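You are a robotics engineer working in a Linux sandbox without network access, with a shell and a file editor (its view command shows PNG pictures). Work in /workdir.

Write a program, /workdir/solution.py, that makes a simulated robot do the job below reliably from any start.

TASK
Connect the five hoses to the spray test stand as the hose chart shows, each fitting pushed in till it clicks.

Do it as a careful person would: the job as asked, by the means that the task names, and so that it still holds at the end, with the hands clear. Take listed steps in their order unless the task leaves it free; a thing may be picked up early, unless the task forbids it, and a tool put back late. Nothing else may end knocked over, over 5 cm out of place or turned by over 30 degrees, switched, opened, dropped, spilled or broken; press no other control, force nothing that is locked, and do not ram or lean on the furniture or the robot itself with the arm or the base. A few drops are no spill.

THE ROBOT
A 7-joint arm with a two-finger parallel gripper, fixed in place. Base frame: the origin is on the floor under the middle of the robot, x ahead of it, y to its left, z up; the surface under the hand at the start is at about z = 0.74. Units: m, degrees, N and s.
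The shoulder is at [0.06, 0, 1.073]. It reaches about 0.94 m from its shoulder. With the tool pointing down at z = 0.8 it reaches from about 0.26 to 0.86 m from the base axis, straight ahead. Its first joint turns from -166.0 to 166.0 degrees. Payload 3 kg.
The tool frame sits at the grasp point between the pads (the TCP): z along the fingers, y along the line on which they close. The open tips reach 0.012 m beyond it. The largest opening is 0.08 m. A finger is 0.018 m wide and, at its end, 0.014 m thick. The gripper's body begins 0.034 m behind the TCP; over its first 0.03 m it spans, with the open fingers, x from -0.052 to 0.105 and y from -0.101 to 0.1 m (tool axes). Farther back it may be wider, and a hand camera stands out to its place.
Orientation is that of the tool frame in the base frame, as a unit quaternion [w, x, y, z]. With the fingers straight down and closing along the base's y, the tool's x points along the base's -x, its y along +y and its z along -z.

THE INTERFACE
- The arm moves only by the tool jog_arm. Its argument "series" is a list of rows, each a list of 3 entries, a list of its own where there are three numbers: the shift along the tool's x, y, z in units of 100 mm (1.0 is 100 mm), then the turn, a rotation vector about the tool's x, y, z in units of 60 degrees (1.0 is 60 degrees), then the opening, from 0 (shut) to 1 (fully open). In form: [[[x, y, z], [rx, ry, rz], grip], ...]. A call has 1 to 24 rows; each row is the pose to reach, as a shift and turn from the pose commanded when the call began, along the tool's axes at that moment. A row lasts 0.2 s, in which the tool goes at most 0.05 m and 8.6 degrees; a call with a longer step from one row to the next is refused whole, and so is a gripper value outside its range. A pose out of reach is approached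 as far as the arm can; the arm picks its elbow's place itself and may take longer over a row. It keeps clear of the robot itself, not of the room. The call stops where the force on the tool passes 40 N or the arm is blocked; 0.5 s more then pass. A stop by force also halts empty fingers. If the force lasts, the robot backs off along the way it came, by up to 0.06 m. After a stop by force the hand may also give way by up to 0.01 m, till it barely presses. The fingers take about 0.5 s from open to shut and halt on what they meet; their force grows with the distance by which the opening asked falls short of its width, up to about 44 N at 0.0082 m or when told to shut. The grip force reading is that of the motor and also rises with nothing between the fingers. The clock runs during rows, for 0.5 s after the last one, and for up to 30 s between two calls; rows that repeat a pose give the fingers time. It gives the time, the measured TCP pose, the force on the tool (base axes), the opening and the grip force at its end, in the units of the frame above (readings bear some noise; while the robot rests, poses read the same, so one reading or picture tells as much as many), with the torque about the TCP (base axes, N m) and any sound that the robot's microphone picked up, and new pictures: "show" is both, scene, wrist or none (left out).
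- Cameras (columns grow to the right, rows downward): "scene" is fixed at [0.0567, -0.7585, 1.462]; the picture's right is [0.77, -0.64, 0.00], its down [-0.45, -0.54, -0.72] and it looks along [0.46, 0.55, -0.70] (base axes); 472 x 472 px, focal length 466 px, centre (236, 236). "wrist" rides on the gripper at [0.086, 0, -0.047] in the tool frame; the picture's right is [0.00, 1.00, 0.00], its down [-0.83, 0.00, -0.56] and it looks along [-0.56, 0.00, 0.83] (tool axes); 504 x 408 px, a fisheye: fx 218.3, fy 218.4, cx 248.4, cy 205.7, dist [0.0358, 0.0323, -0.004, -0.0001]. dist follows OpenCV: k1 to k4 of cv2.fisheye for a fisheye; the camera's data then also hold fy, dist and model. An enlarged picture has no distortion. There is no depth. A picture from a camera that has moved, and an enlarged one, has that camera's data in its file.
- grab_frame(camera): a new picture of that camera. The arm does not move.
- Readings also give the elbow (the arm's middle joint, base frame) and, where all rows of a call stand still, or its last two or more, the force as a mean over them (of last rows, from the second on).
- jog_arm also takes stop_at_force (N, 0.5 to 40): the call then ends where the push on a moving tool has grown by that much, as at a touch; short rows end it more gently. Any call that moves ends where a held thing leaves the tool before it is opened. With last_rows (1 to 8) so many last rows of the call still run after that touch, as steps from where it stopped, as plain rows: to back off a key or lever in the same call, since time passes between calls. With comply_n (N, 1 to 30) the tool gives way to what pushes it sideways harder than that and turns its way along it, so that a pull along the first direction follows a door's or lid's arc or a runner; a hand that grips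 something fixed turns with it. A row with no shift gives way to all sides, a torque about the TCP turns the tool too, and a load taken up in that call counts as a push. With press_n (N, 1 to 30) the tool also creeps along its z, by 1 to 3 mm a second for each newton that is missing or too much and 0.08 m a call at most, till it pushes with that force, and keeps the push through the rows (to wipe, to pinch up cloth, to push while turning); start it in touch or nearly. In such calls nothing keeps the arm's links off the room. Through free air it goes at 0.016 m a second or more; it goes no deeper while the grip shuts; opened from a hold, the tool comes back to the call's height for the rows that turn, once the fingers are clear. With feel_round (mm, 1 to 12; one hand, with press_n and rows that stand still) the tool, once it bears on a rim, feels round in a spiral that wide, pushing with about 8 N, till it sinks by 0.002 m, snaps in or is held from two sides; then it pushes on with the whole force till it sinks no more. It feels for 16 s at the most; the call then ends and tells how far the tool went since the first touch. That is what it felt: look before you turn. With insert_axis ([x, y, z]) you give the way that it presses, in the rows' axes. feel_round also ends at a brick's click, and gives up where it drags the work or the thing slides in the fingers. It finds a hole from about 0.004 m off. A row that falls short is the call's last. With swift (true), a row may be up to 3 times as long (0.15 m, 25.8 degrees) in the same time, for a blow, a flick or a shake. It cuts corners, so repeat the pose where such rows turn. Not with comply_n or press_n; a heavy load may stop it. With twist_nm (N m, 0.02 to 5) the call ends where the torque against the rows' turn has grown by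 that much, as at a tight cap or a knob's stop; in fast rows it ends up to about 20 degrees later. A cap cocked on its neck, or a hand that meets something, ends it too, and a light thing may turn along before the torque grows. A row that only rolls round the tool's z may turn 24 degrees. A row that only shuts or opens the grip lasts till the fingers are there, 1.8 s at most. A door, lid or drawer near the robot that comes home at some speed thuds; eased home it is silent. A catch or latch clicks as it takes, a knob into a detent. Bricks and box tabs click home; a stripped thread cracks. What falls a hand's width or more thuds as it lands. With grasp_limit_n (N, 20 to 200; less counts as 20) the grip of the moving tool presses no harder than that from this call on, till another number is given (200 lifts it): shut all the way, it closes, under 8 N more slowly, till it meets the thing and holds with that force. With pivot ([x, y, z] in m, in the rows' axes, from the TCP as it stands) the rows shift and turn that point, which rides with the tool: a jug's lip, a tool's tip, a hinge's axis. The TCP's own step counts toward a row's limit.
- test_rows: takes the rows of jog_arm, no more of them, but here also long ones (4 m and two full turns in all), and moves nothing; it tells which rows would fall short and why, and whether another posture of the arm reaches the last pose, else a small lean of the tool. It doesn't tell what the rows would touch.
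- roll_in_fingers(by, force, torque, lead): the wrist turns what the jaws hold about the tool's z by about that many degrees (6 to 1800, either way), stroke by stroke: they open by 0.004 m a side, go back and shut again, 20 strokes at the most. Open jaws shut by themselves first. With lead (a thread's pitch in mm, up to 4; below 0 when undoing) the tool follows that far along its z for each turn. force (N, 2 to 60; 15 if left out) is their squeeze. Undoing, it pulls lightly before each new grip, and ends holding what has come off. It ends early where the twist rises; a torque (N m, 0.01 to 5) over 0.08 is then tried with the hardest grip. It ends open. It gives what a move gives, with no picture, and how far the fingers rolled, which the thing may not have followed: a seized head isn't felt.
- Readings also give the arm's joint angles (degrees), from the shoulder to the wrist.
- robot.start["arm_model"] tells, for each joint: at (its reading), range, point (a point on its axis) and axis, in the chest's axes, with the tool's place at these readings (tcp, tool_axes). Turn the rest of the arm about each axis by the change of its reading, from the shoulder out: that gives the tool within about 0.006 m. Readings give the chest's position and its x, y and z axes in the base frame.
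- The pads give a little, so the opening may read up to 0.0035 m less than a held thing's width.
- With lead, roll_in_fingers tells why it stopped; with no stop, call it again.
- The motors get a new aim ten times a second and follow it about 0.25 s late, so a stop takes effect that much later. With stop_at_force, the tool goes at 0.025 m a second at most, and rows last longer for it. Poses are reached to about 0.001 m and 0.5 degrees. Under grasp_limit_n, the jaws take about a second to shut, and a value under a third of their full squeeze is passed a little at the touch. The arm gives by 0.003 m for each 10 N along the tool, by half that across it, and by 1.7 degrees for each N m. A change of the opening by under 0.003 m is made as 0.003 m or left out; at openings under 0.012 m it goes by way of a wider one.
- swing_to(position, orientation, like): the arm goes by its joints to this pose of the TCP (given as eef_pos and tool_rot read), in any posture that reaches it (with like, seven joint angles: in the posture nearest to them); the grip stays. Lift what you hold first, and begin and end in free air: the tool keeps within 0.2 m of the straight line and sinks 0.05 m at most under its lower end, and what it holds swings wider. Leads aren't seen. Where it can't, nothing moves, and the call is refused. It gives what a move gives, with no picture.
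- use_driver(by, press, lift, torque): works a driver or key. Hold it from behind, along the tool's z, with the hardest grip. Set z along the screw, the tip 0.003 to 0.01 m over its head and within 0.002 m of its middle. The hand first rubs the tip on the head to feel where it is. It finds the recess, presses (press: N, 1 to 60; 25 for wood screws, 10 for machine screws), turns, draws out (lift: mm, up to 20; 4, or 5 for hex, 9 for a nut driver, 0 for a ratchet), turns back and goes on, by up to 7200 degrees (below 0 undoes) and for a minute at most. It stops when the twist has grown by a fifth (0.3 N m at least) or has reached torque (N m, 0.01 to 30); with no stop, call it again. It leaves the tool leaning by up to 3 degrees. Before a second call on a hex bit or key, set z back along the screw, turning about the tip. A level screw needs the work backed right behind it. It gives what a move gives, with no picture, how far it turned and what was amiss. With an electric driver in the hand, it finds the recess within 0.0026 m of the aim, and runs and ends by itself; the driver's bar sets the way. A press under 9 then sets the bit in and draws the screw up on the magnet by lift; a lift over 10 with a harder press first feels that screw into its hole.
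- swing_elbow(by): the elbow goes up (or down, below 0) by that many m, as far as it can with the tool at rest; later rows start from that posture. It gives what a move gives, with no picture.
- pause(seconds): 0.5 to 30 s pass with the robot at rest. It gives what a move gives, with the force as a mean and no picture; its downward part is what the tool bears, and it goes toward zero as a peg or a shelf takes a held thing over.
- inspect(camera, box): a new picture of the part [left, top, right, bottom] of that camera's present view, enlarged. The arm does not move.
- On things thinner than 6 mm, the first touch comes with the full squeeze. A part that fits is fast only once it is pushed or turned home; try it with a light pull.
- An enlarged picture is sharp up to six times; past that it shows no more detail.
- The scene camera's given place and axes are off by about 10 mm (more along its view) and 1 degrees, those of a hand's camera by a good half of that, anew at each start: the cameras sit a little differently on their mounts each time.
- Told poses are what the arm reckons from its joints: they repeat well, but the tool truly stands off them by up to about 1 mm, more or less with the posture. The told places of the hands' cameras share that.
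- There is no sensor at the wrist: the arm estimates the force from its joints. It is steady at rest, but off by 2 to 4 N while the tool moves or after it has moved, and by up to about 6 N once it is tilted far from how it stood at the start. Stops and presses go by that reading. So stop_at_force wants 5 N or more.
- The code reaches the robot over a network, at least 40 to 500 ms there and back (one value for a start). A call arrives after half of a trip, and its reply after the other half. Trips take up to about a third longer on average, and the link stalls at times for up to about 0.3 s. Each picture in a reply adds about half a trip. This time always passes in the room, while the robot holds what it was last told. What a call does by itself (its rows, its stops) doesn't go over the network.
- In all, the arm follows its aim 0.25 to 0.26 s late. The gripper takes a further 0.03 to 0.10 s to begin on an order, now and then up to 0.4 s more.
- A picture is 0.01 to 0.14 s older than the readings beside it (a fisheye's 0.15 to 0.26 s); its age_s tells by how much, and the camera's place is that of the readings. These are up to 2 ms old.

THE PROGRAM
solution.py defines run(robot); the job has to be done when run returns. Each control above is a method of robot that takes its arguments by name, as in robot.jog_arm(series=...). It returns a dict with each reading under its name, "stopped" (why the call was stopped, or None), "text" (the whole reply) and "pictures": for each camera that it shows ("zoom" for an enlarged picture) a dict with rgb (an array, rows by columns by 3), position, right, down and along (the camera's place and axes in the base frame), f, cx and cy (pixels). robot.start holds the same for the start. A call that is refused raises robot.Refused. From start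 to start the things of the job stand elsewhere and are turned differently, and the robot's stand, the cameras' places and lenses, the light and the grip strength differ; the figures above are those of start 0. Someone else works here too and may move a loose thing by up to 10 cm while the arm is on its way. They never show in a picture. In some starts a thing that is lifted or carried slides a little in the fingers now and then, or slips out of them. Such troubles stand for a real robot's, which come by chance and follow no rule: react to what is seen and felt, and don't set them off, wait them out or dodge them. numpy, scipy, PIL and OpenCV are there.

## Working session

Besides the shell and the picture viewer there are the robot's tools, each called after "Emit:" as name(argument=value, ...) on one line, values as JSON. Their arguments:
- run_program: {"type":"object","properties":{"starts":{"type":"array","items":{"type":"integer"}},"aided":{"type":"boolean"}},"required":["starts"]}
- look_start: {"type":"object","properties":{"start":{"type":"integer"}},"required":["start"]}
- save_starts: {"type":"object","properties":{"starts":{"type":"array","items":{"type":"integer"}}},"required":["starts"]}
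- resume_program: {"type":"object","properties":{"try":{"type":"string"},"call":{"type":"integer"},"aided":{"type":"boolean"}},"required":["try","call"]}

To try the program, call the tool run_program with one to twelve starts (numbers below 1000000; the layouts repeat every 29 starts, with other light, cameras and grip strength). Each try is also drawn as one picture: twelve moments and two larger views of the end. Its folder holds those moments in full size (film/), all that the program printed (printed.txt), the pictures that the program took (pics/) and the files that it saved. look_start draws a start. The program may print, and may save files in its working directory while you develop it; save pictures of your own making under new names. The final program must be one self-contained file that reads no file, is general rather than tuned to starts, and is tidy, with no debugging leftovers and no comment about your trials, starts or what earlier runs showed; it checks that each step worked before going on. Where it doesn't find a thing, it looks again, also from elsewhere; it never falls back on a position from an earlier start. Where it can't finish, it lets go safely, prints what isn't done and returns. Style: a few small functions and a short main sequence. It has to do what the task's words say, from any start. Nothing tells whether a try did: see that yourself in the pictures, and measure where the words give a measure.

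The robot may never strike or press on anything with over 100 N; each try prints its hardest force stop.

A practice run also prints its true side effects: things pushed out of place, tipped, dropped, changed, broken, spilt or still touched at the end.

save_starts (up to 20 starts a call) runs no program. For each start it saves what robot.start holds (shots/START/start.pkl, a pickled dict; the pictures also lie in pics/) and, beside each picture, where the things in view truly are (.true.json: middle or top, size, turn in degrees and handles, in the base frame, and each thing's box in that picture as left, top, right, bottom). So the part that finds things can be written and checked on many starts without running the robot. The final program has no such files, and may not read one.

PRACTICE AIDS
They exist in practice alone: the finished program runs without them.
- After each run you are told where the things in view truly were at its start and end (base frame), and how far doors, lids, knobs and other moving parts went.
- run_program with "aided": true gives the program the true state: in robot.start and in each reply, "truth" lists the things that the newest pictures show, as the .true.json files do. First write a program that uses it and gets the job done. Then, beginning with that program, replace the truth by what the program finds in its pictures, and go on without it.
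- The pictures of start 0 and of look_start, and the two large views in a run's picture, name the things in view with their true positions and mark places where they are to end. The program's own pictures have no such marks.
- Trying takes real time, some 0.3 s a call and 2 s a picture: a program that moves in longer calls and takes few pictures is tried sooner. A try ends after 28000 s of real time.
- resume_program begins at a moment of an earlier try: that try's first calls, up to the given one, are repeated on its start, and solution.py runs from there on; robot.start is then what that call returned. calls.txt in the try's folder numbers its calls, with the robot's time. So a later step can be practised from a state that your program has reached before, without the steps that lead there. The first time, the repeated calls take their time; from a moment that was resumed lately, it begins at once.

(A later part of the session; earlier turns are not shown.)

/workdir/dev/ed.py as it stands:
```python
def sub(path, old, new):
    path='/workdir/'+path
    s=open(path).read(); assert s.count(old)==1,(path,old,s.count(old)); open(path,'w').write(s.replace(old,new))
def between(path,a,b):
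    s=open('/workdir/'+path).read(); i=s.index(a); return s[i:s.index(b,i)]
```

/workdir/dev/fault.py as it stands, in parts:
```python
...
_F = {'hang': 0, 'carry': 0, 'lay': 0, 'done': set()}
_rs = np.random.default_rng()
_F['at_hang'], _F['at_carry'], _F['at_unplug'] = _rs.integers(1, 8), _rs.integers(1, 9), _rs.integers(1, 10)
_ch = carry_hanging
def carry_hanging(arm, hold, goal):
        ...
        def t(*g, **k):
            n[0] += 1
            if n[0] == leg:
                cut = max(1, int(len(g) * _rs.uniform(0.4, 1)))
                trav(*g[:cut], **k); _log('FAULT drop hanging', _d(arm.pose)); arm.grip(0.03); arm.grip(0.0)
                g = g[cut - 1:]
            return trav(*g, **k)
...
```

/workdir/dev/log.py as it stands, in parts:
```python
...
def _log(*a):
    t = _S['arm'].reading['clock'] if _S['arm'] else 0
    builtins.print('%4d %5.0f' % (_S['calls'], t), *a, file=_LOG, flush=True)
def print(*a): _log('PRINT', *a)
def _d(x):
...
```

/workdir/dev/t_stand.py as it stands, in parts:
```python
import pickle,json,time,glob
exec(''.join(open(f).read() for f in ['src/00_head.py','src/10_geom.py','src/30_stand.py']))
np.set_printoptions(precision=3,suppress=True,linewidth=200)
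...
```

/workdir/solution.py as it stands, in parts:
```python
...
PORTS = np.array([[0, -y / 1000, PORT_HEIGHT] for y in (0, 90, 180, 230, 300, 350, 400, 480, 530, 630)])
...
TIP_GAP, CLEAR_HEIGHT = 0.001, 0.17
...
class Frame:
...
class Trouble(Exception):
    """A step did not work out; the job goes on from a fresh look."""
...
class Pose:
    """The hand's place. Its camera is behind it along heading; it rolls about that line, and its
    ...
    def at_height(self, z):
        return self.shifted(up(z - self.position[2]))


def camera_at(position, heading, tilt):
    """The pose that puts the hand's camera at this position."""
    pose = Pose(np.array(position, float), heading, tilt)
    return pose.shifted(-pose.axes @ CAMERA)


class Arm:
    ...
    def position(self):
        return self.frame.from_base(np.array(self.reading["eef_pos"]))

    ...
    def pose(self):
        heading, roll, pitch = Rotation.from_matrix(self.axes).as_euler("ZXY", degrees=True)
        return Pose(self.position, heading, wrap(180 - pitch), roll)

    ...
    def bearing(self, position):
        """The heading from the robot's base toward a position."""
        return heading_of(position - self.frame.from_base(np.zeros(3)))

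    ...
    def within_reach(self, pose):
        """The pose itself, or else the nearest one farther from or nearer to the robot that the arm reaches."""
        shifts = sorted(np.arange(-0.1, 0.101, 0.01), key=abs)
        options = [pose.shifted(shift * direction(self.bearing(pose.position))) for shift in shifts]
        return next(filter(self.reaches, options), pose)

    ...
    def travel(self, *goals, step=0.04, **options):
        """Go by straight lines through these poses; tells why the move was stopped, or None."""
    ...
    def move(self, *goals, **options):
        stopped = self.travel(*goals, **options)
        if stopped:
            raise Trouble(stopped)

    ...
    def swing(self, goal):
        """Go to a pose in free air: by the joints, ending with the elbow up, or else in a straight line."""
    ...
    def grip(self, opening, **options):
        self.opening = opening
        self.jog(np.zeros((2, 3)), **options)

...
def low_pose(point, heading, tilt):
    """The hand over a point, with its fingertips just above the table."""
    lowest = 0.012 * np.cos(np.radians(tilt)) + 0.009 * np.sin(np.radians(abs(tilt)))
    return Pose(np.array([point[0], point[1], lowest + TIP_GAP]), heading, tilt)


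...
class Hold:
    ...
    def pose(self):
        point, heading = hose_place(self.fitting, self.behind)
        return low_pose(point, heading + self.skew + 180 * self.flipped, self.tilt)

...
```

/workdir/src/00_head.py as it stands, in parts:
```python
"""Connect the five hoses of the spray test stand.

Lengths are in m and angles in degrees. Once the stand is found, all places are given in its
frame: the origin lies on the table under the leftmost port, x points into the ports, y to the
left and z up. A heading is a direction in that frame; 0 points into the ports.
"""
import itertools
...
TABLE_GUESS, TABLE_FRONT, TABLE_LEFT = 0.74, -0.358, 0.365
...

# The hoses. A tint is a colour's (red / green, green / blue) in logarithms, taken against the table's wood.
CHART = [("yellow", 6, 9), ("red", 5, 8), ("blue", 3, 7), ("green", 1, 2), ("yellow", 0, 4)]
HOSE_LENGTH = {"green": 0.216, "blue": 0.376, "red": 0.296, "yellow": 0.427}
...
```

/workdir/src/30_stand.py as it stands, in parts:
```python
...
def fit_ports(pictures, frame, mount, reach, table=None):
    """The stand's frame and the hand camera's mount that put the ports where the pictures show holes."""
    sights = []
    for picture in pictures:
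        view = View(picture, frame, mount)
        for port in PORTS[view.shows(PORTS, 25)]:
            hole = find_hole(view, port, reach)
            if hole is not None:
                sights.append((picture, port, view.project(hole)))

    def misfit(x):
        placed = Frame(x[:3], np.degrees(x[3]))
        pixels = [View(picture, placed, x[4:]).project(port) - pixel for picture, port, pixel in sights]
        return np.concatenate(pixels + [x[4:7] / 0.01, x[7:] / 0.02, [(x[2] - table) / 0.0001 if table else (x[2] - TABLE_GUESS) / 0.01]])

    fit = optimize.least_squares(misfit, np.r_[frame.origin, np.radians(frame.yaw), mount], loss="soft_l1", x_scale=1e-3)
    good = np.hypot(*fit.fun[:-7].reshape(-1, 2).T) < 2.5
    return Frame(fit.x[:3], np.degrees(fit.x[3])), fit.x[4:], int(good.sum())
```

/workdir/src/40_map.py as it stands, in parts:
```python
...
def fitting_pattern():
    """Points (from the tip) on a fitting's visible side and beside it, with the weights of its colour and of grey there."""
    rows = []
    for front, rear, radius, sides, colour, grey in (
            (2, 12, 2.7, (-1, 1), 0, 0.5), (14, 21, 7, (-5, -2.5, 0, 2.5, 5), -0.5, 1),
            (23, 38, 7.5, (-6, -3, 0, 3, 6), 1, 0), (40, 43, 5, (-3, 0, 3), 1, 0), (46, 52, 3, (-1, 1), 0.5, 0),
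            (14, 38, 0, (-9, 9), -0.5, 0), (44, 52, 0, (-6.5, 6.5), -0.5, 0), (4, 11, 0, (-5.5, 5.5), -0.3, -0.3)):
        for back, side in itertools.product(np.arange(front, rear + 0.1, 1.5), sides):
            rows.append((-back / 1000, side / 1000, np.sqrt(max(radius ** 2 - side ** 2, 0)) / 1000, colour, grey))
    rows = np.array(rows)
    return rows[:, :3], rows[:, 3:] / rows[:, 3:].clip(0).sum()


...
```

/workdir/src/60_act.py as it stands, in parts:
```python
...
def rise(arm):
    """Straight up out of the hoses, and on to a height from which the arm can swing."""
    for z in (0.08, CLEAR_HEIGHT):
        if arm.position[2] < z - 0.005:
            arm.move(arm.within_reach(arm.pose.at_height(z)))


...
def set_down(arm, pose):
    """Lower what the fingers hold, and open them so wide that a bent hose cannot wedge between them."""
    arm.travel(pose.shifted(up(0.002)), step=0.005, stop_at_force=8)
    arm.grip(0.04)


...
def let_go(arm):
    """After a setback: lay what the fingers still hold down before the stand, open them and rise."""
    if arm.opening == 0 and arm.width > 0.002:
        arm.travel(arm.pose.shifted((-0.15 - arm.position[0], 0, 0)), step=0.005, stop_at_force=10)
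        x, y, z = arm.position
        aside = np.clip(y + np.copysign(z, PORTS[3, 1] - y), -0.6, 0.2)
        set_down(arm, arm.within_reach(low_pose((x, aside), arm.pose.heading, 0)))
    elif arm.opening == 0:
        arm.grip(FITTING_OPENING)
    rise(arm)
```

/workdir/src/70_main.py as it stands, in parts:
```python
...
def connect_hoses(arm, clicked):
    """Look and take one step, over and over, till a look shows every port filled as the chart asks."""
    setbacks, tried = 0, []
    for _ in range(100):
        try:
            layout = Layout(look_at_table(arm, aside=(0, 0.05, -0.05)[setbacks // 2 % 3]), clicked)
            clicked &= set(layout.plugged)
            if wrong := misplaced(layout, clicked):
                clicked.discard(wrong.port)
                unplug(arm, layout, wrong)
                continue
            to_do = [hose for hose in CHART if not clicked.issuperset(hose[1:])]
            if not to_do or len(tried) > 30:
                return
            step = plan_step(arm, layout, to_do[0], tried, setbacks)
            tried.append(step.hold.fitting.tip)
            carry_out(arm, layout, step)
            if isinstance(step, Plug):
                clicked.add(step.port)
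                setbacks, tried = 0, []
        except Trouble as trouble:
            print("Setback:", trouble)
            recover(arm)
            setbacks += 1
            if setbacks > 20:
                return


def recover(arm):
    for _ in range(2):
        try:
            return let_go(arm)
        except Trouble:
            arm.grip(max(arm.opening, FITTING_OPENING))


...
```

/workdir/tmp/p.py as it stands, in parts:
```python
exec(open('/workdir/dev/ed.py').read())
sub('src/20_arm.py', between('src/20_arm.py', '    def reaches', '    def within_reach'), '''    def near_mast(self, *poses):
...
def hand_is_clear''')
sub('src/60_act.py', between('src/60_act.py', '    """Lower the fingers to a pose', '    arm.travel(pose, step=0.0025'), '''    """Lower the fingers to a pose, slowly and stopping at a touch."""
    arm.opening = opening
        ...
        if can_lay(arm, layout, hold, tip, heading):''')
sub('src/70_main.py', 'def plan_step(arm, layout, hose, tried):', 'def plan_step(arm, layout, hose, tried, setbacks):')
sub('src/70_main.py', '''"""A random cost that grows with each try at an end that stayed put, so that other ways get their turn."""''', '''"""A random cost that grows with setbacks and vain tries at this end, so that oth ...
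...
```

Emit:
run_program(starts=[156,150,169,145,164,173])

```text
start 156: the program ran to its end; ended at 863 s after 481 calls; force stops 0; side effects: none; picture: runs/034_start156/film.png
truly, at the start (base frame, m): green hose middle [0.592, -0.084, 0.744]; green hose fitting middle [0.582, 0.046, 0.748], turned -120.0 degrees; green hose fitting middle [0.601, -0.214, 0.748], turned -108.0 degrees; blue hose middle [0.584, -0.268, 0.745]; blue hose fitting middle [0.55, -0.061, 0.748], turned -155.0 degrees; blue hose fitting middle [0.596, -0.477, 0.748], turned -86.0 degrees; red hose middle [0.568, -0.499, 0.743]; red hose fitting middle [0.61, -0.335, 0.748], turned 170.0 degrees; red hose fitting middle [0.54, -0.668, 0.748], turned -172.0 degrees; yellow hose middle [0.504, -0.294, 0.745]; yellow hose fitting middle [0.456, -0.067, 0.748], turned -178.0 degrees; yellow hose fitting middle [0.588, -0.514, 0.749], turned 1.0 degrees; yellow hose middle [0.454, -0.385, 0.743]; yellow hose fitting middle [0.429, -0.15, 0.748], turned -167.0 degrees; yellow hose fitting middle [0.48, -0.619, 0.748], turned -162.0 degrees
truly, at the end (base frame, m): green hose middle [0.551, -0.053, 0.768]; green hose fitting middle [0.62, -0.1, 0.776], turned 114.0 degrees; green hose fitting middle [0.62, -0.01, 0.776], turned 88.0 degrees; blue hose middle [0.527, -0.275, 0.76]; blue hose fitting middle [0.62, -0.4, 0.776], turned 78.0 degrees; blue hose fitting middle [0.62, -0.15, 0.776], turned 91.0 degrees; red hose middle [0.538, -0.36, 0.766]; red hose fitting middle [0.62, -0.27, 0.776], turned -90.0 degrees; red hose fitting middle [0.62, -0.45, 0.776], turned -90.0 degrees; yellow hose middle [0.509, -0.434, 0.755]; yellow hose fitting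 middle [0.62, -0.55, 0.776], turned 84.0 degrees; yellow hose fitting middle [0.62, -0.32, 0.776], turned 91.0 degrees; yellow hose middle [0.522, -0.068, 0.756]; yellow hose fitting middle [0.62, 0.08, 0.776], turned -88.0 degrees; yellow hose fitting middle [0.62, -0.22, 0.776], turned -33.0 degrees

start 150: the program ran to its end; ended at 895 s after 513 calls; force stops 0; side effects: none; picture: runs/034_start150/film.png
truly, at the start (base frame, m): green hose middle [0.489, -0.044, 0.744]; green hose fitting middle [0.49, 0.087, 0.748], turned -138.0 degrees; green hose fitting middle [0.488, -0.174, 0.748], turned -140.0 degrees; blue hose middle [0.51, -0.274, 0.743]; blue hose fitting middle [0.501, -0.064, 0.748], turned -165.0 degrees; blue hose fitting middle [0.518, -0.484, 0.748], turned -167.0 degrees; red hose middle [0.558, -0.554, 0.743]; red hose fitting middle [0.529, -0.386, 0.748], turned -157.0 degrees; red hose fitting middle [0.574, -0.724, 0.748], turned -162.0 degrees; yellow hose middle [0.421, -0.288, 0.743]; yellow hose fitting middle [0.438, -0.053, 0.748], turned -179.0 degrees; yellow hose fitting middle [0.404, -0.523, 0.748], turned -178.0 degrees; yellow hose middle [0.361, -0.343, 0.743]; yellow hose fitting middle [0.379, -0.108, 0.748], turned -179.0 degrees; yellow hose fitting middle [0.343, -0.577, 0.748], turned -179.0 degrees
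truly, at the end (base frame, m): green hose middle [0.5, -0.103, 0.767]; green hose fitting middle [0.57, -0.06, 0.776], turned -93.0 degrees; green hose fitting middle [0.57, -0.15, 0.776], turned 101.0 degrees; blue hose middle [0.479, -0.328, 0.763]; blue hose fitting middle [0.57, -0.45, 0.776], turned 91.0 degrees; blue hose fitting middle [0.57, -0.2, 0.776], turned 88.0 degrees; red hose middle [0.489, -0.409, 0.764]; red hose fitting middle [0.57, -0.5, 0.776], turned 25.0 degrees; red hose fitting middle [0.57, -0.32, 0.776], turned 89.0 degrees; yellow hose middle [0.459, -0.483, 0.755]; yellow hose fitting middle [0.57, -0.37, 0.776], turned -88.0 degrees; yellow hose fitting middle [0.57, -0.6, 0.776], turned -165.0 degrees; yellow hose middle [0.472, -0.118, 0.757]; yellow hose fitting middle [0.57, 0.03, 0.776], turned -98.0 degrees; yellow hose fitting middle [0.57, -0.27, 0.776], turned 50.0 degrees

start 169: the program ran to its end; ended at 900 s after 487 calls; force stops 0; side effects: none; picture: runs/034_start169/film.png
truly, at the start (base frame, m): green hose middle [0.518, -0.055, 0.744]; green hose fitting middle [0.549, 0.072, 0.748], turned -161.0 degrees; green hose fitting middle [0.486, -0.182, 0.748], turned -162.0 degrees; blue hose middle [0.455, -0.321, 0.743]; blue hose fitting middle [0.449, -0.111, 0.748], turned -169.0 degrees; blue hose fitting middle [0.46, -0.532, 0.748], turned -170.0 degrees; red hose middle [0.506, -0.5, 0.743]; red hose fitting middle [0.467, -0.334, 0.748], turned -153.0 degrees; red hose fitting middle [0.544, -0.667, 0.748], turned -151.0 degrees; yellow hose middle [0.367, -0.351, 0.743]; yellow hose fitting middle [0.317, -0.121, 0.748], turned -163.0 degrees; yellow hose fitting middle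 [0.417, -0.581, 0.748], turned -162.0 degrees; yellow hose middle [0.423, -0.235, 0.743]; yellow hose fitting middle [0.425, 0.0, 0.748], turned -175.0 degrees; yellow hose fitting middle [0.421, -0.471, 0.748], turned -175.0 degrees
truly, at the end (base frame, m): green hose middle [0.501, -0.103, 0.768]; green hose fitting middle [0.57, -0.15, 0.776], turned 76.0 degrees; green hose fitting middle [0.57, -0.06, 0.776], turned 87.0 degrees; blue hose middle [0.478, -0.326, 0.758]; blue hose fitting middle [0.57, -0.45, 0.776], turned 8.0 degrees; blue hose fitting middle [0.57, -0.2, 0.776], turned 95.0 degrees; red hose middle [0.489, -0.409, 0.762]; red hose fitting middle [0.57, -0.5, 0.776], turned 71.0 degrees; red hose fitting middle [0.57, -0.32, 0.776], turned 91.0 degrees; yellow hose middle [0.472, -0.118, 0.756]; yellow hose fitting middle [0.57, 0.03, 0.776], turned -91.0 degrees; yellow hose fitting middle [0.57, -0.27, 0.776], turned 144.0 degrees; yellow hose middle [0.459, -0.483, 0.754]; yellow hose fitting middle [0.57, -0.37, 0.776], turned -89.0 degrees; yellow hose fitting middle [0.57, -0.6, 0.776], turned -180.0 degrees

start 145: the program ran to its end; ended at 871 s after 479 calls; force stops 0; side effects: none; picture: runs/034_start145/film.png
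truly, at the start (base frame, m): green hose middle [0.536, -0.166, 0.744]; green hose fitting middle [0.548, -0.036, 0.748], turned -130.0 degrees; green hose fitting middle [0.523, -0.296, 0.748], turned -170.0 degrees; blue hose middle [0.481, -0.276, 0.743]; blue hose fitting middle [0.504, -0.067, 0.748], turned -179.0 degrees; blue hose fitting middle [0.459, -0.485, 0.748], turned -177.0 degrees; red hose middle [0.506, -0.309, 0.743]; red hose fitting middle [0.527, -0.14, 0.748], turned -9.0 degrees; red hose fitting middle [0.494, -0.479, 0.748], turned -176.0 degrees; yellow hose middle [0.38, -0.226, 0.745]; yellow hose fitting middle [0.414, 0.005, 0.748], turned 176.0 degrees; yellow hose fitting middle [0.304, -0.444, 0.748], turned -118.0 degrees; yellow hose middle [0.328, -0.301, 0.743]; yellow hose fitting middle [0.283, -0.07, 0.748], turned -163.0 degrees; yellow hose fitting middle [0.357, -0.532, 0.748], turned -161.0 degrees; hose chart middle [0.834, -0.316, 0.873], turned -88.0 degrees
truly, at the end (base frame, m): green hose middle [0.501, -0.053, 0.766]; green hose fitting middle [0.57, -0.1, 0.776], turned -95.0 degrees; green hose fitting middle [0.57, -0.01, 0.776], turned 92.0 degrees; blue hose middle [0.478, -0.276, 0.759]; blue hose fitting middle [0.57, -0.4, 0.776], turned -89.0 degrees; blue hose fitting middle [0.57, -0.15, 0.776], turned 86.0 degrees; red hose middle [0.489, -0.358, 0.763]; red hose fitting middle [0.569, -0.45, 0.776], turned -87.0 degrees; red hose fitting middle [0.57, -0.27, 0.776], turned 90.0 degrees; yellow hose middle [0.459, -0.433, 0.754]; yellow hose fitting middle [0.57, -0.32, 0.776], turned -89.0 degrees; yellow hose fitting middle [0.57, -0.55, 0.776], turned 149.0 degrees; yellow hose middle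 [0.473, -0.068, 0.757]; yellow hose fitting middle [0.57, 0.08, 0.776], turned -103.0 degrees; yellow hose fitting middle [0.57, -0.22, 0.776], turned 175.0 degrees

start 164: the program ran to its end; ended at 861 s after 435 calls; force stops 0; side effects: none; picture: runs/034_start164/film.png
truly, at the start (base frame, m): green hose middle [-0.02, 0.631, 0.744]; green hose fitting middle [-0.15, 0.641, 0.748], turned -52.0 degrees; green hose fitting middle [0.111, 0.622, 0.748], turned -34.0 degrees; blue hose middle [0.194, 0.634, 0.743]; blue hose fitting middle [-0.008, 0.577, 0.748], turned -65.0 degrees; blue hose fitting middle [0.395, 0.698, 0.748], turned -65.0 degrees; red hose middle [0.415, 0.652, 0.746]; red hose fitting middle [0.256, 0.711, 0.748], turned -27.0 degrees; red hose fitting middle [0.581, 0.614, 0.748], turned -87.0 degrees; yellow hose middle [0.071, 0.529, 0.745]; yellow hose fitting middle [-0.158, 0.586, 0.748], turned -104.0 degrees; yellow hose fitting middle [0.301, 0.482, 0.748], turned -4.0 degrees; yellow hose middle [0.339, 0.48, 0.743]; yellow hose fitting middle [0.155, 0.38, 0.748], turned -23.0 degrees; yellow hose fitting middle [0.566, 0.469, 0.748], turned -99.0 degrees
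truly, at the end (base frame, m): green hose middle [0.006, 0.652, 0.772]; green hose fitting middle [-0.04, 0.72, 0.776], turned -179.0 degrees; green hose fitting middle [0.05, 0.72, 0.776], turned -180.0 degrees; blue hose middle [0.225, 0.628, 0.76]; blue hose fitting middle [0.1, 0.721, 0.776], turned 0.0 degrees; blue hose fitting middle [0.35, 0.721, 0.776], turned -3.0 degrees; red hose middle [0.308, 0.639, 0.763]; red hose fitting middle [0.4, 0.72, 0.776], turned 7.0 degrees; red hose fitting middle [0.22, 0.719, 0.776], turned -180.0 degrees; yellow hose middle [0.384, 0.609, 0.755]; yellow hose fitting middle [0.5, 0.721, 0.776], turned 43.0 degrees; yellow hose fitting middle [0.27, 0.721, 0.776], turned -178.0 degrees; yellow hose middle [0.018, 0.622, 0.756]; yellow hose fitting middle [-0.13, 0.72, 0.776], turned -2.0 degrees; yellow hose fitting middle [0.17, 0.72, 0.776], turned -8.0 degrees

start 173: the program ran to its end; ended at 878 s after 491 calls; force stops 0; side effects: none; picture: runs/034_start173/film.png
truly, at the start (base frame, m): green hose middle [-0.011, 0.598, 0.744]; green hose fitting middle [-0.138, 0.566, 0.748], turned -42.0 degrees; green hose fitting middle [0.115, 0.631, 0.748], turned -44.0 degrees; blue hose middle [0.257, 0.581, 0.743]; blue hose fitting middle [0.048, 0.604, 0.748], turned -87.0 degrees; blue hose fitting middle [0.466, 0.559, 0.748], turned -87.0 degrees; red hose middle [0.442, 0.59, 0.743]; red hose fitting middle [0.274, 0.621, 0.748], turned -87.0 degrees; red hose fitting middle [0.609, 0.558, 0.748], turned -85.0 degrees; yellow hose middle [0.188, 0.527, 0.743]; yellow hose fitting middle [-0.048, 0.531, 0.748], turned -86.0 degrees; yellow hose fitting middle [0.423, 0.523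, 0.748], turned -85.0 degrees; yellow hose middle [0.267, 0.444, 0.743]; yellow hose fitting middle [0.032, 0.455, 0.748], turned -88.0 degrees; yellow hose fitting middle [0.502, 0.432, 0.748], turned -87.0 degrees
truly, at the end (base frame, m): green hose middle [0.053, 0.601, 0.767]; green hose fitting middle [0.01, 0.67, 0.776], turned 1.0 degrees; green hose fitting middle [0.1, 0.67, 0.776], turned -165.0 degrees; blue hose middle [0.277, 0.578, 0.758]; blue hose fitting middle [0.15, 0.67, 0.776], turned 0.0 degrees; blue hose fitting middle [0.4, 0.67, 0.776], turned 0.0 degrees; red hose middle [0.358, 0.59, 0.763]; red hose fitting middle [0.27, 0.67, 0.776], turned 2.0 degrees; red hose fitting middle [0.45, 0.67, 0.776], turned -121.0 degrees; yellow hose middle [0.435, 0.559, 0.754]; yellow hose fitting middle [0.32, 0.67, 0.776], turned 4.0 degrees; yellow hose fitting middle [0.55, 0.67, 0.776], turned -92.0 degrees; yellow hose middle [0.081, 0.585, 0.758]; yellow hose fitting middle [0.22, 0.67, 0.776], turned 0.0 degrees; yellow hose fitting middle [-0.08, 0.67, 0.776], turned 1.0 degrees
```

```bash
cd /workdir; for f in runs/034_start*/log.txt; do echo "== ${f:5:12} $(grep ' table ' $f | cut -c12-)"; grep "joints" $f | awk '{printf "%s>%s | ", $(NF-1), $NF} END{print ""}'; grep "OOR\|PRINT S\|thud\|False" $f | cut -c1-110; done
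```

```text
== 034_start145 table 0.7403 seen 0.7400
1/-37/19>4/47/17 | 2/-31/39>2/49/27 | 18/-5/26>19/57/13 | -31/-33/21>-51/36/-1 | -10/-30/4>-31/27/-14 | 1/-31/10>-23/23/-18 | -6/-19/40>-30/8/18 | -36/-38/56>-66/14/37 | 
== 034_start150 table 0.7402 seen 0.7387
-41/-40/28>-62/30/0 | 10/-18/14>7/41/8 | 2/-48/37>-6/45/28 | -6/-34/45>1/61/33 | -34/-32/19>-53/41/-1 | 7/-31/-17>-19/35/-30 | 8/-31/-1>-19/29/-26 | -33/-39/59>-136/-14/128 | -40/-45/51>-75/18/39 | 
== 034_start156 table 0.7406 seen 0.7416
-30/-37/28>-55/29/0 | 2/-33/32>0/42/22 | 2/-7/33>10/61/18 | -49/-35/17>-65/40/0 | -32/-31/23>-51/40/2 | 4/-26/-8>-19/33/-23 | -35/-35/37>-57/28/17 | -3/-9/34>-20/13/11 | -40/-27/63>-59/20/33 | 
== 034_start164 table 0.7404 seen 0.7397
60/-13/19>92/30/23 | 83/-21/5>110/53/22 | 99/-4/7>113/58/12 | 58/6/53>42/46/18 | 84/2/13>65/39/-1 | 80/7/31>57/38/10 | 118/25/6>99/30/-3 | 126/21/-5>97/31/-13 | 
 244   497      OOR jog_arm P(-266.3,8.2,366.5|-100,0,0) [ 81. -11.  30. 124.   6.  66. 118.] rows 20 "joint a
 310   628      OOR jog_arm P(-157.8,153.0,293.5|-80,10,0) [118.  25.   6.  89. -13.  71. 119.] rows 18 "oint 
 378   760      OOR jog_arm P(-179.7,166.5,505.4|-86,0,0) [127.  21.  -5.  64.   2.  95. 119.] rows 5 "\njoint
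== 034_start169 table 0.7403 seen 0.7390
-4/-37/17>2/50/17 | 0/-40/39>-3/49/30 | -41/-39/28>-62/31/0 | 7/-25/44>5/45/27 | -31/-31/16>-52/41/-2 | 5/-31/-16>-20/35/-29 | -14/-32/16>-37/26/-8 | 23/-19/6>-1/8/-15 | -35/-41/50>-66/16/32 | 
 111   218      OOR jog_arm P(-96.4,6.4,17.4|0,24,0) [ 12.  31.  -6. 158.   0. -33.   8.] rows 20 '3\njoint an
 111   218 PRINT Setback: a pose is out of reach
== 034_start173 table 0.7404 seen 0.7407
114/-10/1>111/61/0 | 64/-26/3>43/41/-7 | 78/-20/1>107/35/21 | 86/-8/14>59/42/-8 | 63/-8/28>46/38/11 | 105/-5/1>75/34/-15 | 49/-32/23>30/41/5 | 59/-8/44>45/35/16 | 130/13/-9>111/25/-19 | 163/-14/-41>111/30/-32 | 
 268   476      home False 6.3 [-0.9  2.4] 7 13 1 4 10 13 18 23 25 27 30 31 34 -1 [ 2. -6. -4.] j6 49
 277   501 PRINT Setback: the fitting did not click
 426   775      OOR jog_arm P(-228.4,81.8,505.0|-65,0,0) [163. -14. -41. 104.  -9.  86.  99.] rows 19 "nt angl
```

```bash
cd /workdir; cat src/*.py > tmp/final.py; awk 'length>120 {print FILENAME":"FNR": "length}' src/*.py; python -m pyflakes tmp/final.py 2>&1 | head; python - <<'E'
import re,ast,collections
s=open('/workdir/tmp/final.py').read()
t=ast.parse(s)
names=[]
for n in ast.walk(t):
    if isinstance(n,(ast.FunctionDef,ast.ClassDef)): names.append(n.name)
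for n in t.body:
    if isinstance(n,ast.Assign):
        for x in ast.walk(n.targets[0]):
            if isinstance(x,ast.Name): names.append(x.id)
print([n for n in names if len(re.findall(r'\b%s\b'%n,s))<2])
print(sorted(((n.end_lineno-n.lineno+1,n.name) for n in ast.walk(t) if isinstance(n,ast.FunctionDef)),reverse=True)[:8])
E
grep -B12 "home False" runs/034_start173/log.txt | grep -v LAYOUT | tail -5 | cut -c1-170
```

```text
src/30_stand.py:86: 138
src/30_stand.py:88: 121
src/40_map.py:69: 124
python3.13: No module named pyflakes
['run', '__post_init__']
[(28, 'plan_step'), (28, 'follow_hose'), (26, 'connect_hoses'), (19, 'push_home'), (18, 'parking_lanes'), (18, 'fit_ports'), (17, 'search_stand'), (16, 'plug')]
 226   399      home True 12.7 [-0.6 -0.3] 6 6 11 14 17 19 16 15 19 3 [-3. -2. -4.] j6 43
 234   407 plug blue(-218,-191,h-80,f0.93) s31 t0 k0 7 (0, 0)
 248   442      joints 87/25/0 110/-17/2 105/-5/1 75/34/-15
 257   466      jog_arm P(-25.4,-481.1,44.2|0,0,0) F [-7.  0.  2.] w14.4 row 4: it sank and bears again, or is held from tw 
 268   476      home False 6.3 [-0.9  2.4] 7 13 1 4 10 13 18 23 25 27 30 31 34 -1 [ 2. -6. -4.] j6 49
```

```bash
cd /workdir; python - <<'E'
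exec(open('/workdir/dev/ed.py').read())
sub('src/00_head.py', '''"""Connect the five hoses of the spray test stand.

''', '''"""Connect the five hoses of the spray test stand.

The stand and its ports are measured with the hand's camera. Then, one step after each look from
above, hoses are laid out of the way and their fittings are pushed into the ports till they click.

''')
sub('src/00_head.py', '''# The hoses. A tint is a colour's (red / green, green / blue) in logarithms, taken against the table's wood.
CHART =''', '''# The hose chart as (colour, left port, right port), in the order of plugging, and the hoses.
# A tint is a colour's (red / green, green / blue) in logarithms, taken against the table's wood.
CHART =''')
sub('src/30_stand.py', '''        return np.concatenate(pixels + [x[4:7] / 0.01, x[7:] / 0.02, [(x[2] - table) / 0.0001 if table else (x[2] - TABLE_GUESS) / 0.01]])

    fit = optimize.least_squares(misfit, np.r_[frame.origin, np.radians(frame.yaw), mount], loss="soft_l1", x_scale=1e-3)
''', '''        height = (x[2] - table) / 0.0001 if table else (x[2] - TABLE_GUESS) / 0.01
        return np.concatenate(pixels + [x[4:7] / 0.01, x[7:] / 0.02, [height]])

    guess = np.r_[frame.origin, np.radians(frame.yaw), mount]
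    fit = optimize.least_squares(misfit, guess, loss="soft_l1", x_scale=1e-3)
''')
sub('src/30_stand.py', '''    """The stand's frame and the hand camera's mount that put the ports where the pictures show holes."""''',
'''    """The stand's frame and the camera's mount that put the ports on the holes seen, and how many holes agree."""''')
sub('src/40_map.py', '''"""Points (from the tip) on a fitting's visible side and beside it, with the weights of its colour and of grey there."""''',
'''"""Points (from the tip) on a fitting's visible side and beside it, with weights for its colour and for grey."""''')
sub('src/70_main.py', '''            print("Setback:", trouble)
    recover(arm)
''', '''            print("Setback:", trouble)
            recover(arm)
''')
sub('src/70_main.py', '''def recover(arm):
''', '''def recover(arm):
    """Let go and rise; where what is held cannot be laid down, just open the fingers."""
''')
E
cat src/*.py > solution.py; awk 'length>120' solution.py; python -c "import ast;ast.parse(open('/workdir/solution.py').read())"; tail -48 solution.py; mkdir -p keep/src_v07; cp src/*.py keep/src_v07/
```

```text
    """Look and take one step, over and over, till a look shows every port filled as the chart asks."""
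    setbacks, tried = 0, []
    for _ in range(100):
        try:
            layout = Layout(look_at_table(arm, aside=(0, 0.05, -0.05)[setbacks // 2 % 3]), clicked)
            clicked &= set(layout.plugged)
            if wrong := misplaced(layout, clicked):
                clicked.discard(wrong.port)
                unplug(arm, layout, wrong)
                continue
            to_do = [hose for hose in CHART if not clicked.issuperset(hose[1:])]
            if not to_do or len(tried) > 30:
                return
            step = plan_step(arm, layout, to_do[0], tried, setbacks)
            tried.append(step.hold.fitting.tip)
            carry_out(arm, layout, step)
            if isinstance(step, Plug):
                clicked.add(step.port)
                setbacks, tried = 0, []
        except Trouble as trouble:
            print("Setback:", trouble)
            recover(arm)
            setbacks += 1
            if setbacks > 20:
                return


def recover(arm):
    """Let go and rise; where what is held cannot be laid down, just open the fingers."""
    for _ in range(2):
        try:
            return let_go(arm)
        except Trouble:
            arm.grip(max(arm.opening, FITTING_OPENING))


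def run(robot):
    arm, clicked = Arm(robot), set()
    for _ in range(3):
        try:
            survey(arm)
            connect_hoses(arm, clicked)
            break
        except Trouble as trouble:
            print("Setback:", trouble)
            recover(arm)
    missing = [name for port, name in enumerate(PORT_NAMES) if port not in clicked]
    print("Not connected: " + ", ".join(missing) if missing else "All five hoses are connected.")
```

```bash
cd /workdir; python - <<'E'
exec(open('/workdir/dev/ed.py').read())
sub('src/70_main.py', '''            print("Setback:", trouble)
            recover(arm)
    missing''', '''            print("Setback:", trouble)
        finally:
            recover(arm)
    missing''')
s=open('dev/fault.py').read()
s=s.replace("_F['at_hang'], _F['at_carry'], _F['at_unplug'] = _rs.integers(1, 8), _rs.integers(1, 9), _rs.integers(1, 10)",
 "_F['at_hang'], _F['at_carry'], _F['at_unplug'] = _rs.integers(1, 8), 99, _rs.choice([2, 7, 8, 10, 1])")
s=s.replace("_log('FAULT drop hanging', _d(arm.pose)); arm.grip(0.03); arm.grip(0.0)", "_log('FAULT trouble hanging', _d(arm.pose)); raise Trouble('injected')")
open('dev/fault2.py','w').write(s)
E
cat src/*.py dev/log.py dev/fault2.py > solution.py
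```

```text
(no output)
```

Emit:
run_program(starts=[152,153,161,162,170])

```text
start 152: the program ran to its end; ended at 862 s after 536 calls; force stops 0; side effects: none; picture: runs/035_start152/film.png
truly, at the start (base frame, m): green hose middle [0.475, -0.045, 0.749]; green hose fitting middle [0.543, 0.064, 0.748], turned -118.0 degrees; green hose fitting middle [0.377, -0.128, 0.749], turned -157.0 degrees; blue hose middle [0.502, -0.175, 0.743]; blue hose fitting middle [0.503, 0.035, 0.748], turned -168.0 degrees; blue hose fitting middle [0.5, -0.385, 0.748], turned -170.0 degrees; red hose middle [0.411, -0.398, 0.743]; red hose fitting middle [0.375, -0.232, 0.748], turned -145.0 degrees; red hose fitting middle [0.45, -0.564, 0.748], turned -144.0 degrees; yellow hose middle [0.406, -0.106, 0.745]; yellow hose fitting middle [0.42, 0.129, 0.748], turned 179.0 degrees; yellow hose fitting middle [0.368, -0.336, 0.749], turned -82.0 degrees; yellow hose middle [0.317, -0.267, 0.743]; yellow hose fitting middle [0.323, -0.031, 0.748], turned -176.0 degrees; yellow hose fitting middle [0.311, -0.502, 0.748], turned -176.0 degrees
truly, at the end (base frame, m): green hose middle [0.501, -0.053, 0.766]; green hose fitting middle [0.57, -0.1, 0.776], turned -74.0 degrees; green hose fitting middle [0.57, -0.01, 0.776], turned 89.0 degrees; blue hose middle [0.477, -0.275, 0.76]; blue hose fitting middle [0.57, -0.15, 0.776], turned -89.0 degrees; blue hose fitting middle [0.57, -0.4, 0.776], turned 5.0 degrees; red hose middle [0.489, -0.359, 0.762]; red hose fitting middle [0.57, -0.27, 0.776], turned -90.0 degrees; red hose fitting middle [0.57, -0.45, 0.776], turned -91.0 degrees; yellow hose middle [0.459, -0.432, 0.754];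 yellow hose fitting middle [0.57, -0.32, 0.776], turned -86.0 degrees; yellow hose fitting middle [0.569, -0.55, 0.776], turned 98.0 degrees; yellow hose middle [0.473, -0.069, 0.756]; yellow hose fitting middle [0.57, 0.08, 0.776], turned -90.0 degrees; yellow hose fitting middle [0.57, -0.22, 0.776], turned -97.0 degrees

start 153: the program ran to its end; ended at 207 s after 161 calls; force stops 0; side effects: none; picture: runs/035_start153/film.png
truly, at the start (base frame, m): green hose middle [0.213, 0.596, 0.747]; green hose fitting middle [0.098, 0.656, 0.748], turned -25.0 degrees; green hose fitting middle [0.314, 0.515, 0.748], turned -6.0 degrees; blue hose middle [0.202, 0.604, 0.745]; blue hose fitting middle [-0.003, 0.563, 0.748], turned -80.0 degrees; blue hose fitting middle [0.404, 0.661, 0.748], turned 73.0 degrees; red hose middle [0.502, 0.535, 0.744]; red hose fitting middle [0.388, 0.412, 0.748], turned 136.0 degrees; red hose fitting middle [0.648, 0.613, 0.748], turned -76.0 degrees; yellow hose middle [0.267, 0.633, 0.743]; yellow hose fitting middle [0.033, 0.622, 0.748], turned -81.0 degrees; yellow hose fitting middle [0.501, 0.659, 0.748], turned -78.0 degrees; yellow hose middle [0.335, 0.432, 0.743]; yellow hose fitting middle [0.099, 0.442, 0.748], turned -87.0 degrees; yellow hose fitting middle [0.57, 0.423, 0.748], turned -87.0 degrees
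truly, at the end (base frame, m): green hose middle [0.066, 0.59, 0.75]; green hose fitting middle [0.162, 0.674, 0.748], turned -67.0 degrees; green hose fitting middle [0.01, 0.475, 0.748], turned 171.0 degrees; blue hose middle [0.197, 0.607, 0.745]; blue hose fitting middle [-0.008, 0.563, 0.748], turned -81.0 degrees; blue hose fitting middle [0.401, 0.661, 0.749], turned 70.0 degrees; red hose middle [0.502, 0.535, 0.744]; red hose fitting middle [0.388, 0.412, 0.748], turned 136.0 degrees; red hose fitting middle [0.648, 0.613, 0.748], turned -76.0 degrees; yellow hose middle [0.267, 0.634, 0.743]; yellow hose fitting middle [0.032, 0.624, 0.748], turned -91.0 degrees; yellow hose fitting middle [0.501, 0.659, 0.748], turned 94.0 degrees; yellow hose middle [0.335, 0.432, 0.743]; yellow hose fitting middle [0.099, 0.442, 0.748], turned -87.0 degrees; yellow hose fitting middle [0.57, 0.423, 0.748], turned -87.0 degrees

start 161: the program ran to its end; ended at 1084 s after 618 calls; force stops 0; side effects: none; picture: runs/035_start161/film.png
truly, at the start (base frame, m): green hose middle [0.491, -0.093, 0.744]; green hose fitting middle [0.517, 0.035, 0.748], turned -158.0 degrees; green hose fitting middle [0.466, -0.221, 0.748], turned -159.0 degrees; blue hose middle [0.532, -0.405, 0.743]; blue hose fitting middle [0.535, -0.194, 0.748], turned -171.0 degrees; blue hose fitting middle [0.53, -0.615, 0.748], turned -172.0 degrees; red hose middle [0.487, -0.496, 0.743]; red hose fitting middle [0.478, -0.326, 0.748], turned -163.0 degrees; red hose fitting middle [0.495, -0.667, 0.748], turned -161.0 degrees; yellow hose middle [0.507, -0.3, 0.743]; yellow hose fitting middle [0.508, -0.064, 0.748], turned -175.0 degrees; yellow hose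 fitting middle [0.507, -0.535, 0.748], turned -174.0 degrees; yellow hose middle [0.397, -0.289, 0.743]; yellow hose fitting middle [0.449, -0.059, 0.748], turned 173.0 degrees; yellow hose fitting middle [0.346, -0.519, 0.748], turned 173.0 degrees
truly, at the end (base frame, m): green hose middle [0.501, -0.152, 0.766]; green hose fitting middle [0.57, -0.11, 0.776], turned -90.0 degrees; green hose fitting middle [0.57, -0.2, 0.776], turned -90.0 degrees; blue hose middle [0.478, -0.375, 0.759]; blue hose fitting middle [0.57, -0.25, 0.776], turned -89.0 degrees; blue hose fitting middle [0.57, -0.5, 0.776], turned 5.0 degrees; red hose middle [0.489, -0.458, 0.763]; red hose fitting middle [0.57, -0.55, 0.776], turned 89.0 degrees; red hose fitting middle [0.57, -0.37, 0.776], turned 90.0 degrees; yellow hose middle [0.459, -0.534, 0.754]; yellow hose fitting middle [0.57, -0.42, 0.776], turned 31.0 degrees; yellow hose fitting middle [0.57, -0.65, 0.776], turned 94.0 degrees; yellow hose middle [0.472, -0.168, 0.756]; yellow hose fitting middle [0.57, -0.32, 0.776], turned -108.0 degrees; yellow hose fitting middle [0.57, -0.02, 0.776], turned 101.0 degrees

start 162: the program ran to its end; ended at 925 s after 528 calls; force stops 0; side effects: none; picture: runs/035_start162/film.png
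truly, at the start (base frame, m): green hose middle [0.005, 0.575, 0.744]; green hose fitting middle [-0.12, 0.611, 0.748], turned 79.0 degrees; green hose fitting middle [0.123, 0.522, 0.748], turned -121.0 degrees; blue hose middle [0.284, 0.599, 0.743]; blue hose fitting middle [0.078, 0.642, 0.748], turned -94.0 degrees; blue hose fitting middle [0.49, 0.557, 0.748], turned -94.0 degrees; red hose middle [0.464, 0.613, 0.746]; red hose fitting middle [0.309, 0.546, 0.748], turned 35.0 degrees; red hose fitting middle [0.63, 0.648, 0.748], turned -60.0 degrees; yellow hose middle [0.136, 0.48, 0.743]; yellow hose fitting middle [-0.099, 0.464, 0.748], turned -81.0 degrees; yellow hose fitting middle [0.371, 0.497, 0.748], turned -80.0 degrees; yellow hose middle [0.314, 0.421, 0.743]; yellow hose fitting middle [0.079, 0.406, 0.748], turned -81.0 degrees; yellow hose fitting middle [0.549, 0.436, 0.748], turned -80.0 degrees
truly, at the end (base frame, m): green hose middle [0.053, 0.6, 0.767]; green hose fitting middle [0.01, 0.669, 0.777], turned -4.0 degrees; green hose fitting middle [0.1, 0.67, 0.776], turned -8.0 degrees; blue hose middle [0.275, 0.578, 0.76]; blue hose fitting middle [0.15, 0.67, 0.776], turned 0.0 degrees; blue hose fitting middle [0.4, 0.671, 0.776], turned 4.0 degrees; red hose middle [0.358, 0.59, 0.762]; red hose fitting middle [0.45, 0.67, 0.776], turned -7.0 degrees; red hose fitting middle [0.27, 0.67, 0.776], turned -179.0 degrees; yellow hose middle [0.434, 0.56, 0.754]; yellow hose fitting middle [0.55, 0.671, 0.776], turned 0.0 degrees; yellow hose fitting middle [0.32, 0.671, 0.776], turned -1.0 degrees; yellow hose middle [0.068, 0.573, 0.757]; yellow hose fitting middle [-0.08, 0.67, 0.776], turned 2.0 degrees; yellow hose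 fitting middle [0.22, 0.671, 0.776], turned -108.0 degrees

start 170: the program ran to its end; ended at 988 s after 554 calls; force stops 0; side effects: none; picture: runs/035_start170/film.png
truly, at the start (base frame, m): green hose middle [0.037, 0.636, 0.746]; green hose fitting middle [-0.09, 0.658, 0.748], turned -55.0 degrees; green hose fitting middle [0.15, 0.576, 0.748], turned -41.0 degrees; blue hose middle [0.28, 0.547, 0.743]; blue hose fitting middle [0.072, 0.541, 0.748], turned -86.0 degrees; blue hose fitting middle [0.477, 0.608, 0.748], turned -52.0 degrees; red hose middle [0.407, 0.619, 0.743]; red hose fitting middle [0.237, 0.612, 0.748], turned -75.0 degrees; red hose fitting middle [0.578, 0.626, 0.748], turned -73.0 degrees; yellow hose middle [0.067, 0.633, 0.743]; yellow hose fitting middle [-0.167, 0.637, 0.748], turned -87.0 degrees; yellow hose fitting middle [0.301, 0.63, 0.748], turned -85.0 degrees; yellow hose middle [0.415, 0.496, 0.743]; yellow hose fitting middle [0.186, 0.441, 0.748], turned -73.0 degrees; yellow hose fitting middle [0.642, 0.558, 0.748], turned -70.0 degrees
truly, at the end (base frame, m): green hose middle [0.053, 0.601, 0.767]; green hose fitting middle [0.1, 0.67, 0.776], turned -161.0 degrees; green hose fitting middle [0.01, 0.67, 0.776], turned 180.0 degrees; blue hose middle [0.276, 0.577, 0.76]; blue hose fitting middle [0.4, 0.67, 0.776], turned 38.0 degrees; blue hose fitting middle [0.15, 0.67, 0.776], turned 178.0 degrees; red hose middle [0.358, 0.588, 0.763]; red hose fitting middle [0.27, 0.67, 0.776], turned 0.0 degrees; red hose fitting middle [0.45, 0.67, 0.776], turned -1.0 degrees; yellow hose middle [0.434, 0.559, 0.754]; yellow hose fitting middle [0.55, 0.67, 0.776], turned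 2.0 degrees; yellow hose fitting middle [0.32, 0.67, 0.776], turned -65.0 degrees; yellow hose middle [0.069, 0.572, 0.757]; yellow hose fitting middle [0.22, 0.67, 0.776], turned -122.0 degrees; yellow hose fitting middle [-0.08, 0.67, 0.776], turned -180.0 degrees
```

```bash
cd /workdir; grep -H "FAULT\|PRINT\|unplug\|passed\|thud" runs/035_start*/log.txt | cut -c15-130 | sed 's/.log.txt//' | awk '{k=$1" "$4" "$5" "$6" "$7" "$8; if (!(k in seen)) print; seen[k]=1}' | head -60
```

```text
152: 195   321 FAULT trouble hanging P(-159.8,-81.0,375.1|-55,-4,-6)
152: 195   321 PRINT Setback: injected
152: 280   461 PRINT Setback: the fitting is no longer where it was
152: 423   677 FAULT forget click 1
152: 423   677 unplug green(12,-90,h0,f0.92)
152: 536   862 PRINT All five hoses are connected.
153:  48    76 FAULT trouble hanging P(-133.8,-270.4,212.4|-137,0,0)
153:  48    76 PRINT Setback: injected
153:  58    99 PRINT Setback: a pose is out of reach
153: 161   207 PRINT Not connected: LEFT IN, TANK OUT, FILTER IN, FILTER OUT, METER L, METER IN, METER R, PU
161: 260   480 FAULT trouble hanging P(16.7,213.6,296.6|-1,0,0)
161: 260   480 PRINT Setback: injected
161: 459   811 FAULT forget click 2
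161: 459   811 unplug green(12,-180,h0,f0.92)
161: 618  1083 PRINT All five hoses are connected.
162: 116   207 FAULT trouble hanging P(-194.7,-323.7,339.3|-84,18,0)
162: 116   207 PRINT Setback: injected
162: 371   650 FAULT forget click 2
162: 371   650 unplug green(11,-180,h0,f0.92)
162: 528   924 PRINT All five hoses are connected.
170: 134   252 FAULT trouble hanging P(-202.9,-133.3,375.5|30,0,0)
170: 134   252 PRINT Setback: injected
170: 238   445 FAULT forget click 6
170: 238   445 unplug yellow(12,-400,h0,f0.86)
170: 554   987 PRINT All five hoses are connected.
```

```bash
cd /workdir; grep -v LAYOUT runs/035_start153/log.txt | sed -n 4,16p | sed 's/"[^"]*elbow: \([^]]*\]\).*can: row [0-9]* (row/\1/' | cut -c1-290; sed -n 49,68p runs/035_start153/calls.txt | tr '\n' ';'
```

```text
  38    51 shift_hose green(-180,-358,h-136,f0.93) s60 t0 k0 c0.08 -> P(20.0,140.0,13.0|0,0,0)
  48    76 FAULT trouble hanging P(-133.8,-270.4,212.4|-137,0,0)
  48    76 PRINT Setback: injected
  54    94      OOR jog_arm P(-150.5,-57.8,44.6|-137,0,0) [122.  31. -25. 129.  31.  26. 119.] rows 2 [-0.0301, 0.211, 1.3049] 2: the arm would meet the robot's body; short by 0."
  56    96      OOR jog_arm P(-150.7,-58.1,47.4|-137,0,0) [122.  31. -26. 129.  30.  26. 119.] rows 1 [-0.029, 0.2092, 1.307] 1: the arm would meet the robot's body; short by 0."
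  58    99      OOR jog_arm P(-149.8,-57.4,50.5|-137,0,0) [122.  30. -26. 129.  30.  27. 119.] rows 1 [-0.0291, 0.208, 1.3091] 1: the arm would meet the robot's body; short by 0."
  58    99 PRINT Setback: a pose is out of reach
  59   100      OOR jog_arm P(-150.5,-57.8,52.3|-137,0,0) [124.  30. -28. 129.  31.  27. 118.] rows 1 [-0.0329, 0.206, 1.309] 1: the arm would meet the robot's body; short by 0."
  61   102      OOR jog_arm P(-150.5,-57.9,54.5|-137,0,0) [124.  30. -28. 129.  31.  28. 119.] rows 1 [-0.033, 0.205, 1.3099] 1: the arm would meet the robot's body; short by 0."
  63   104      OOR jog_arm P(-150.4,-57.9,54.6|-137,0,0) [124.  30. -28. 129.  31.  28. 119.] rows 1 [-0.033, 0.205, 1.3099] 1: the arm would meet the robot's body; short by 0."
  63   104 PRINT Setback: a pose is out of reach
  64   105      OOR jog_arm P(-150.4,-57.9,54.6|-137,0,0) [124.  30. -28. 129.  31.  28. 119.] rows 1 [-0.033, 0.205, 1.3099] 1: the arm would meet the robot's body; short by 0."
  66   107      OOR jog_arm P(-150.4,-57.9,54.6|-137,0,0) [124.  30. -28. 129.  31.  28. 119.] rows 1 [-0.033, 0.205, 1.3099] 1: the arm would meet the robot's body; short by 0."
49 77.9 s jog_arm;50 83.5 s jog_arm;51 89.1 s jog_arm;52 91.9 s jog_arm;53 93.2 s jog_arm;54 94.4 s jog_arm;55 95.6 s jog_arm;56 96.5 s jog_arm;57 97.7 s jog_arm;58 98.7 s jog_arm;59 99.7 s jog_arm;60 100.8 s jog_arm;61 101.8 s jog_arm;62 102.9 s jog_arm;63 103.9 s jog_arm;64 104.8 s jog_arm;65 106.0 s jog_arm;66 107.0 s jog_arm;67 108.2 s jog_arm;68 109.1 s jog_arm;
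```

```bash
cd /workdir; python - <<'E'
exec(open('/workdir/dev/ed.py').read())
sub('src/60_act.py', '''    """Straight up out of the hoses, and on to a height from which the arm can swing."""
    for z in (0.08, CLEAR_HEIGHT):
        if arm.position[2] < z - 0.005:
            arm.move(arm.within_reach(arm.pose.at_height(z)))
''', '''    """To a height from which the arm can swing: straight up, or else gently toward the table's middle."""
    for z in (0.08, CLEAR_HEIGHT):
        if arm.position[2] < z - 0.005 and arm.travel(arm.within_reach(arm.pose.at_height(z))):
            arm.move(Pose(PORTS[4] + (-0.17, 0, 0.25)), step=0.005, stop_at_force=10)
''')
sub('src/60_act.py', '''        aside = np.clip(y + np.copysign(z, PORTS[3, 1] - y), -0.6, 0.2)
        set_down(arm, arm.within_reach(low_pose((x, aside), arm.pose.heading, 0)))
''', '''        spot = np.array([x, np.clip(y + np.copysign(z, PORTS[3, 1] - y), -0.6, 0.2), 0])
        heading = arm.pose.heading + arm.bearing(spot) - arm.bearing(arm.position)
        set_down(arm, arm.within_reach(low_pose(spot, heading, 0)))
''')
E
grep " survey " runs/035_start153/log.txt
cat src/*.py dev/log.py > solution.py; cat >> solution.py <<'E'
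def run(robot):
    arm = Arm(robot); arm.frame = Frame(np.array([-0.0288, 0.6796, 0.7401]), 89.95)
    arm.opening = 0.0 if 0.002 < arm.width < 0.016 else arm.width
    builtins.print(_d(arm.pose), arm.reading['joint angles'], arm.width)
    recover(arm)
    builtins.print(_d(arm.pose), arm.reading['joint angles'], arm.width)
    arm.swing(camera_at((-0.16, -0.25, 0.52), 0, -25))
    builtins.print(_d(arm.pose), arm.reading['joint angles'], arm.width)
E
```

```text
  31    45 survey [-0.029   0.6793  0.7401] 89.97 [-0.0073  0.0018  0.0028 -0.0041  0.0097 -0.0026]
```

Emit:
resume_program(try="035_start153", call=66)

```text
start 153: the program ran to its end; ended at 127 s after 5 calls; force stops 0; side effects: none; picture: runs/036_start153/film.png
truly, at the start (base frame, m): green hose middle [0.213, 0.596, 0.747]; green hose fitting middle [0.098, 0.656, 0.748], turned -25.0 degrees; green hose fitting middle [0.314, 0.515, 0.748], turned -6.0 degrees; blue hose middle [0.202, 0.604, 0.745]; blue hose fitting middle [-0.003, 0.563, 0.748], turned -80.0 degrees; blue hose fitting middle [0.404, 0.661, 0.748], turned 73.0 degrees; red hose middle [0.502, 0.535, 0.744]; red hose fitting middle [0.388, 0.412, 0.748], turned 136.0 degrees; red hose fitting middle [0.648, 0.613, 0.748], turned -76.0 degrees; yellow hose middle [0.267, 0.633, 0.743]; yellow hose fitting middle [0.033, 0.622, 0.748], turned -81.0 degrees; yellow hose fitting middle [0.501, 0.659, 0.748], turned -78.0 degrees; yellow hose middle [0.335, 0.432, 0.743]; yellow hose fitting middle [0.099, 0.442, 0.748], turned -87.0 degrees; yellow hose fitting middle [0.57, 0.423, 0.748], turned -87.0 degrees
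truly, at the end (base frame, m): green hose middle [0.066, 0.59, 0.75]; green hose fitting middle [0.162, 0.674, 0.748], turned -67.0 degrees; green hose fitting middle [0.01, 0.475, 0.748], turned 171.0 degrees; blue hose middle [0.197, 0.607, 0.745]; blue hose fitting middle [-0.008, 0.563, 0.748], turned -81.0 degrees; blue hose fitting middle [0.401, 0.661, 0.749], turned 70.0 degrees; red hose middle [0.502, 0.535, 0.744]; red hose fitting middle [0.388, 0.412, 0.748], turned 136.0 degrees; red hose fitting middle [0.648, 0.613, 0.748], turned -76.0 degrees; yellow hose middle [0.267, 0.634, 0.743]; yellow hose fitting middle [0.032, 0.624, 0.748], turned -91.0 degrees; yellow hose fitting middle [0.501, 0.659, 0.748], turned 94.0 degrees; yellow hose middle [0.335, 0.432, 0.743]; yellow hose fitting middle [0.099, 0.442, 0.748], turned -87.0 degrees; yellow hose fitting middle [0.57, 0.423, 0.748], turned -87.0 degrees
P(-150.4,-57.9,54.8|-136,0,0) [124.3, 30.0, -27.9, 128.9, 31.0, 27.6, 118.7] 0.0396
P(-169.8,-300.1,286.3|0,0,0) [97.0, 3.8, -29.9, 121.3, 2.2, 55.5, -23.8] 0.0396
P(-101.8,-250.7,441.3|0,-25,0) [86.0, 28.9, -14.3, 60.2, -0.6, 115.6, -18.0] 0.0396
```

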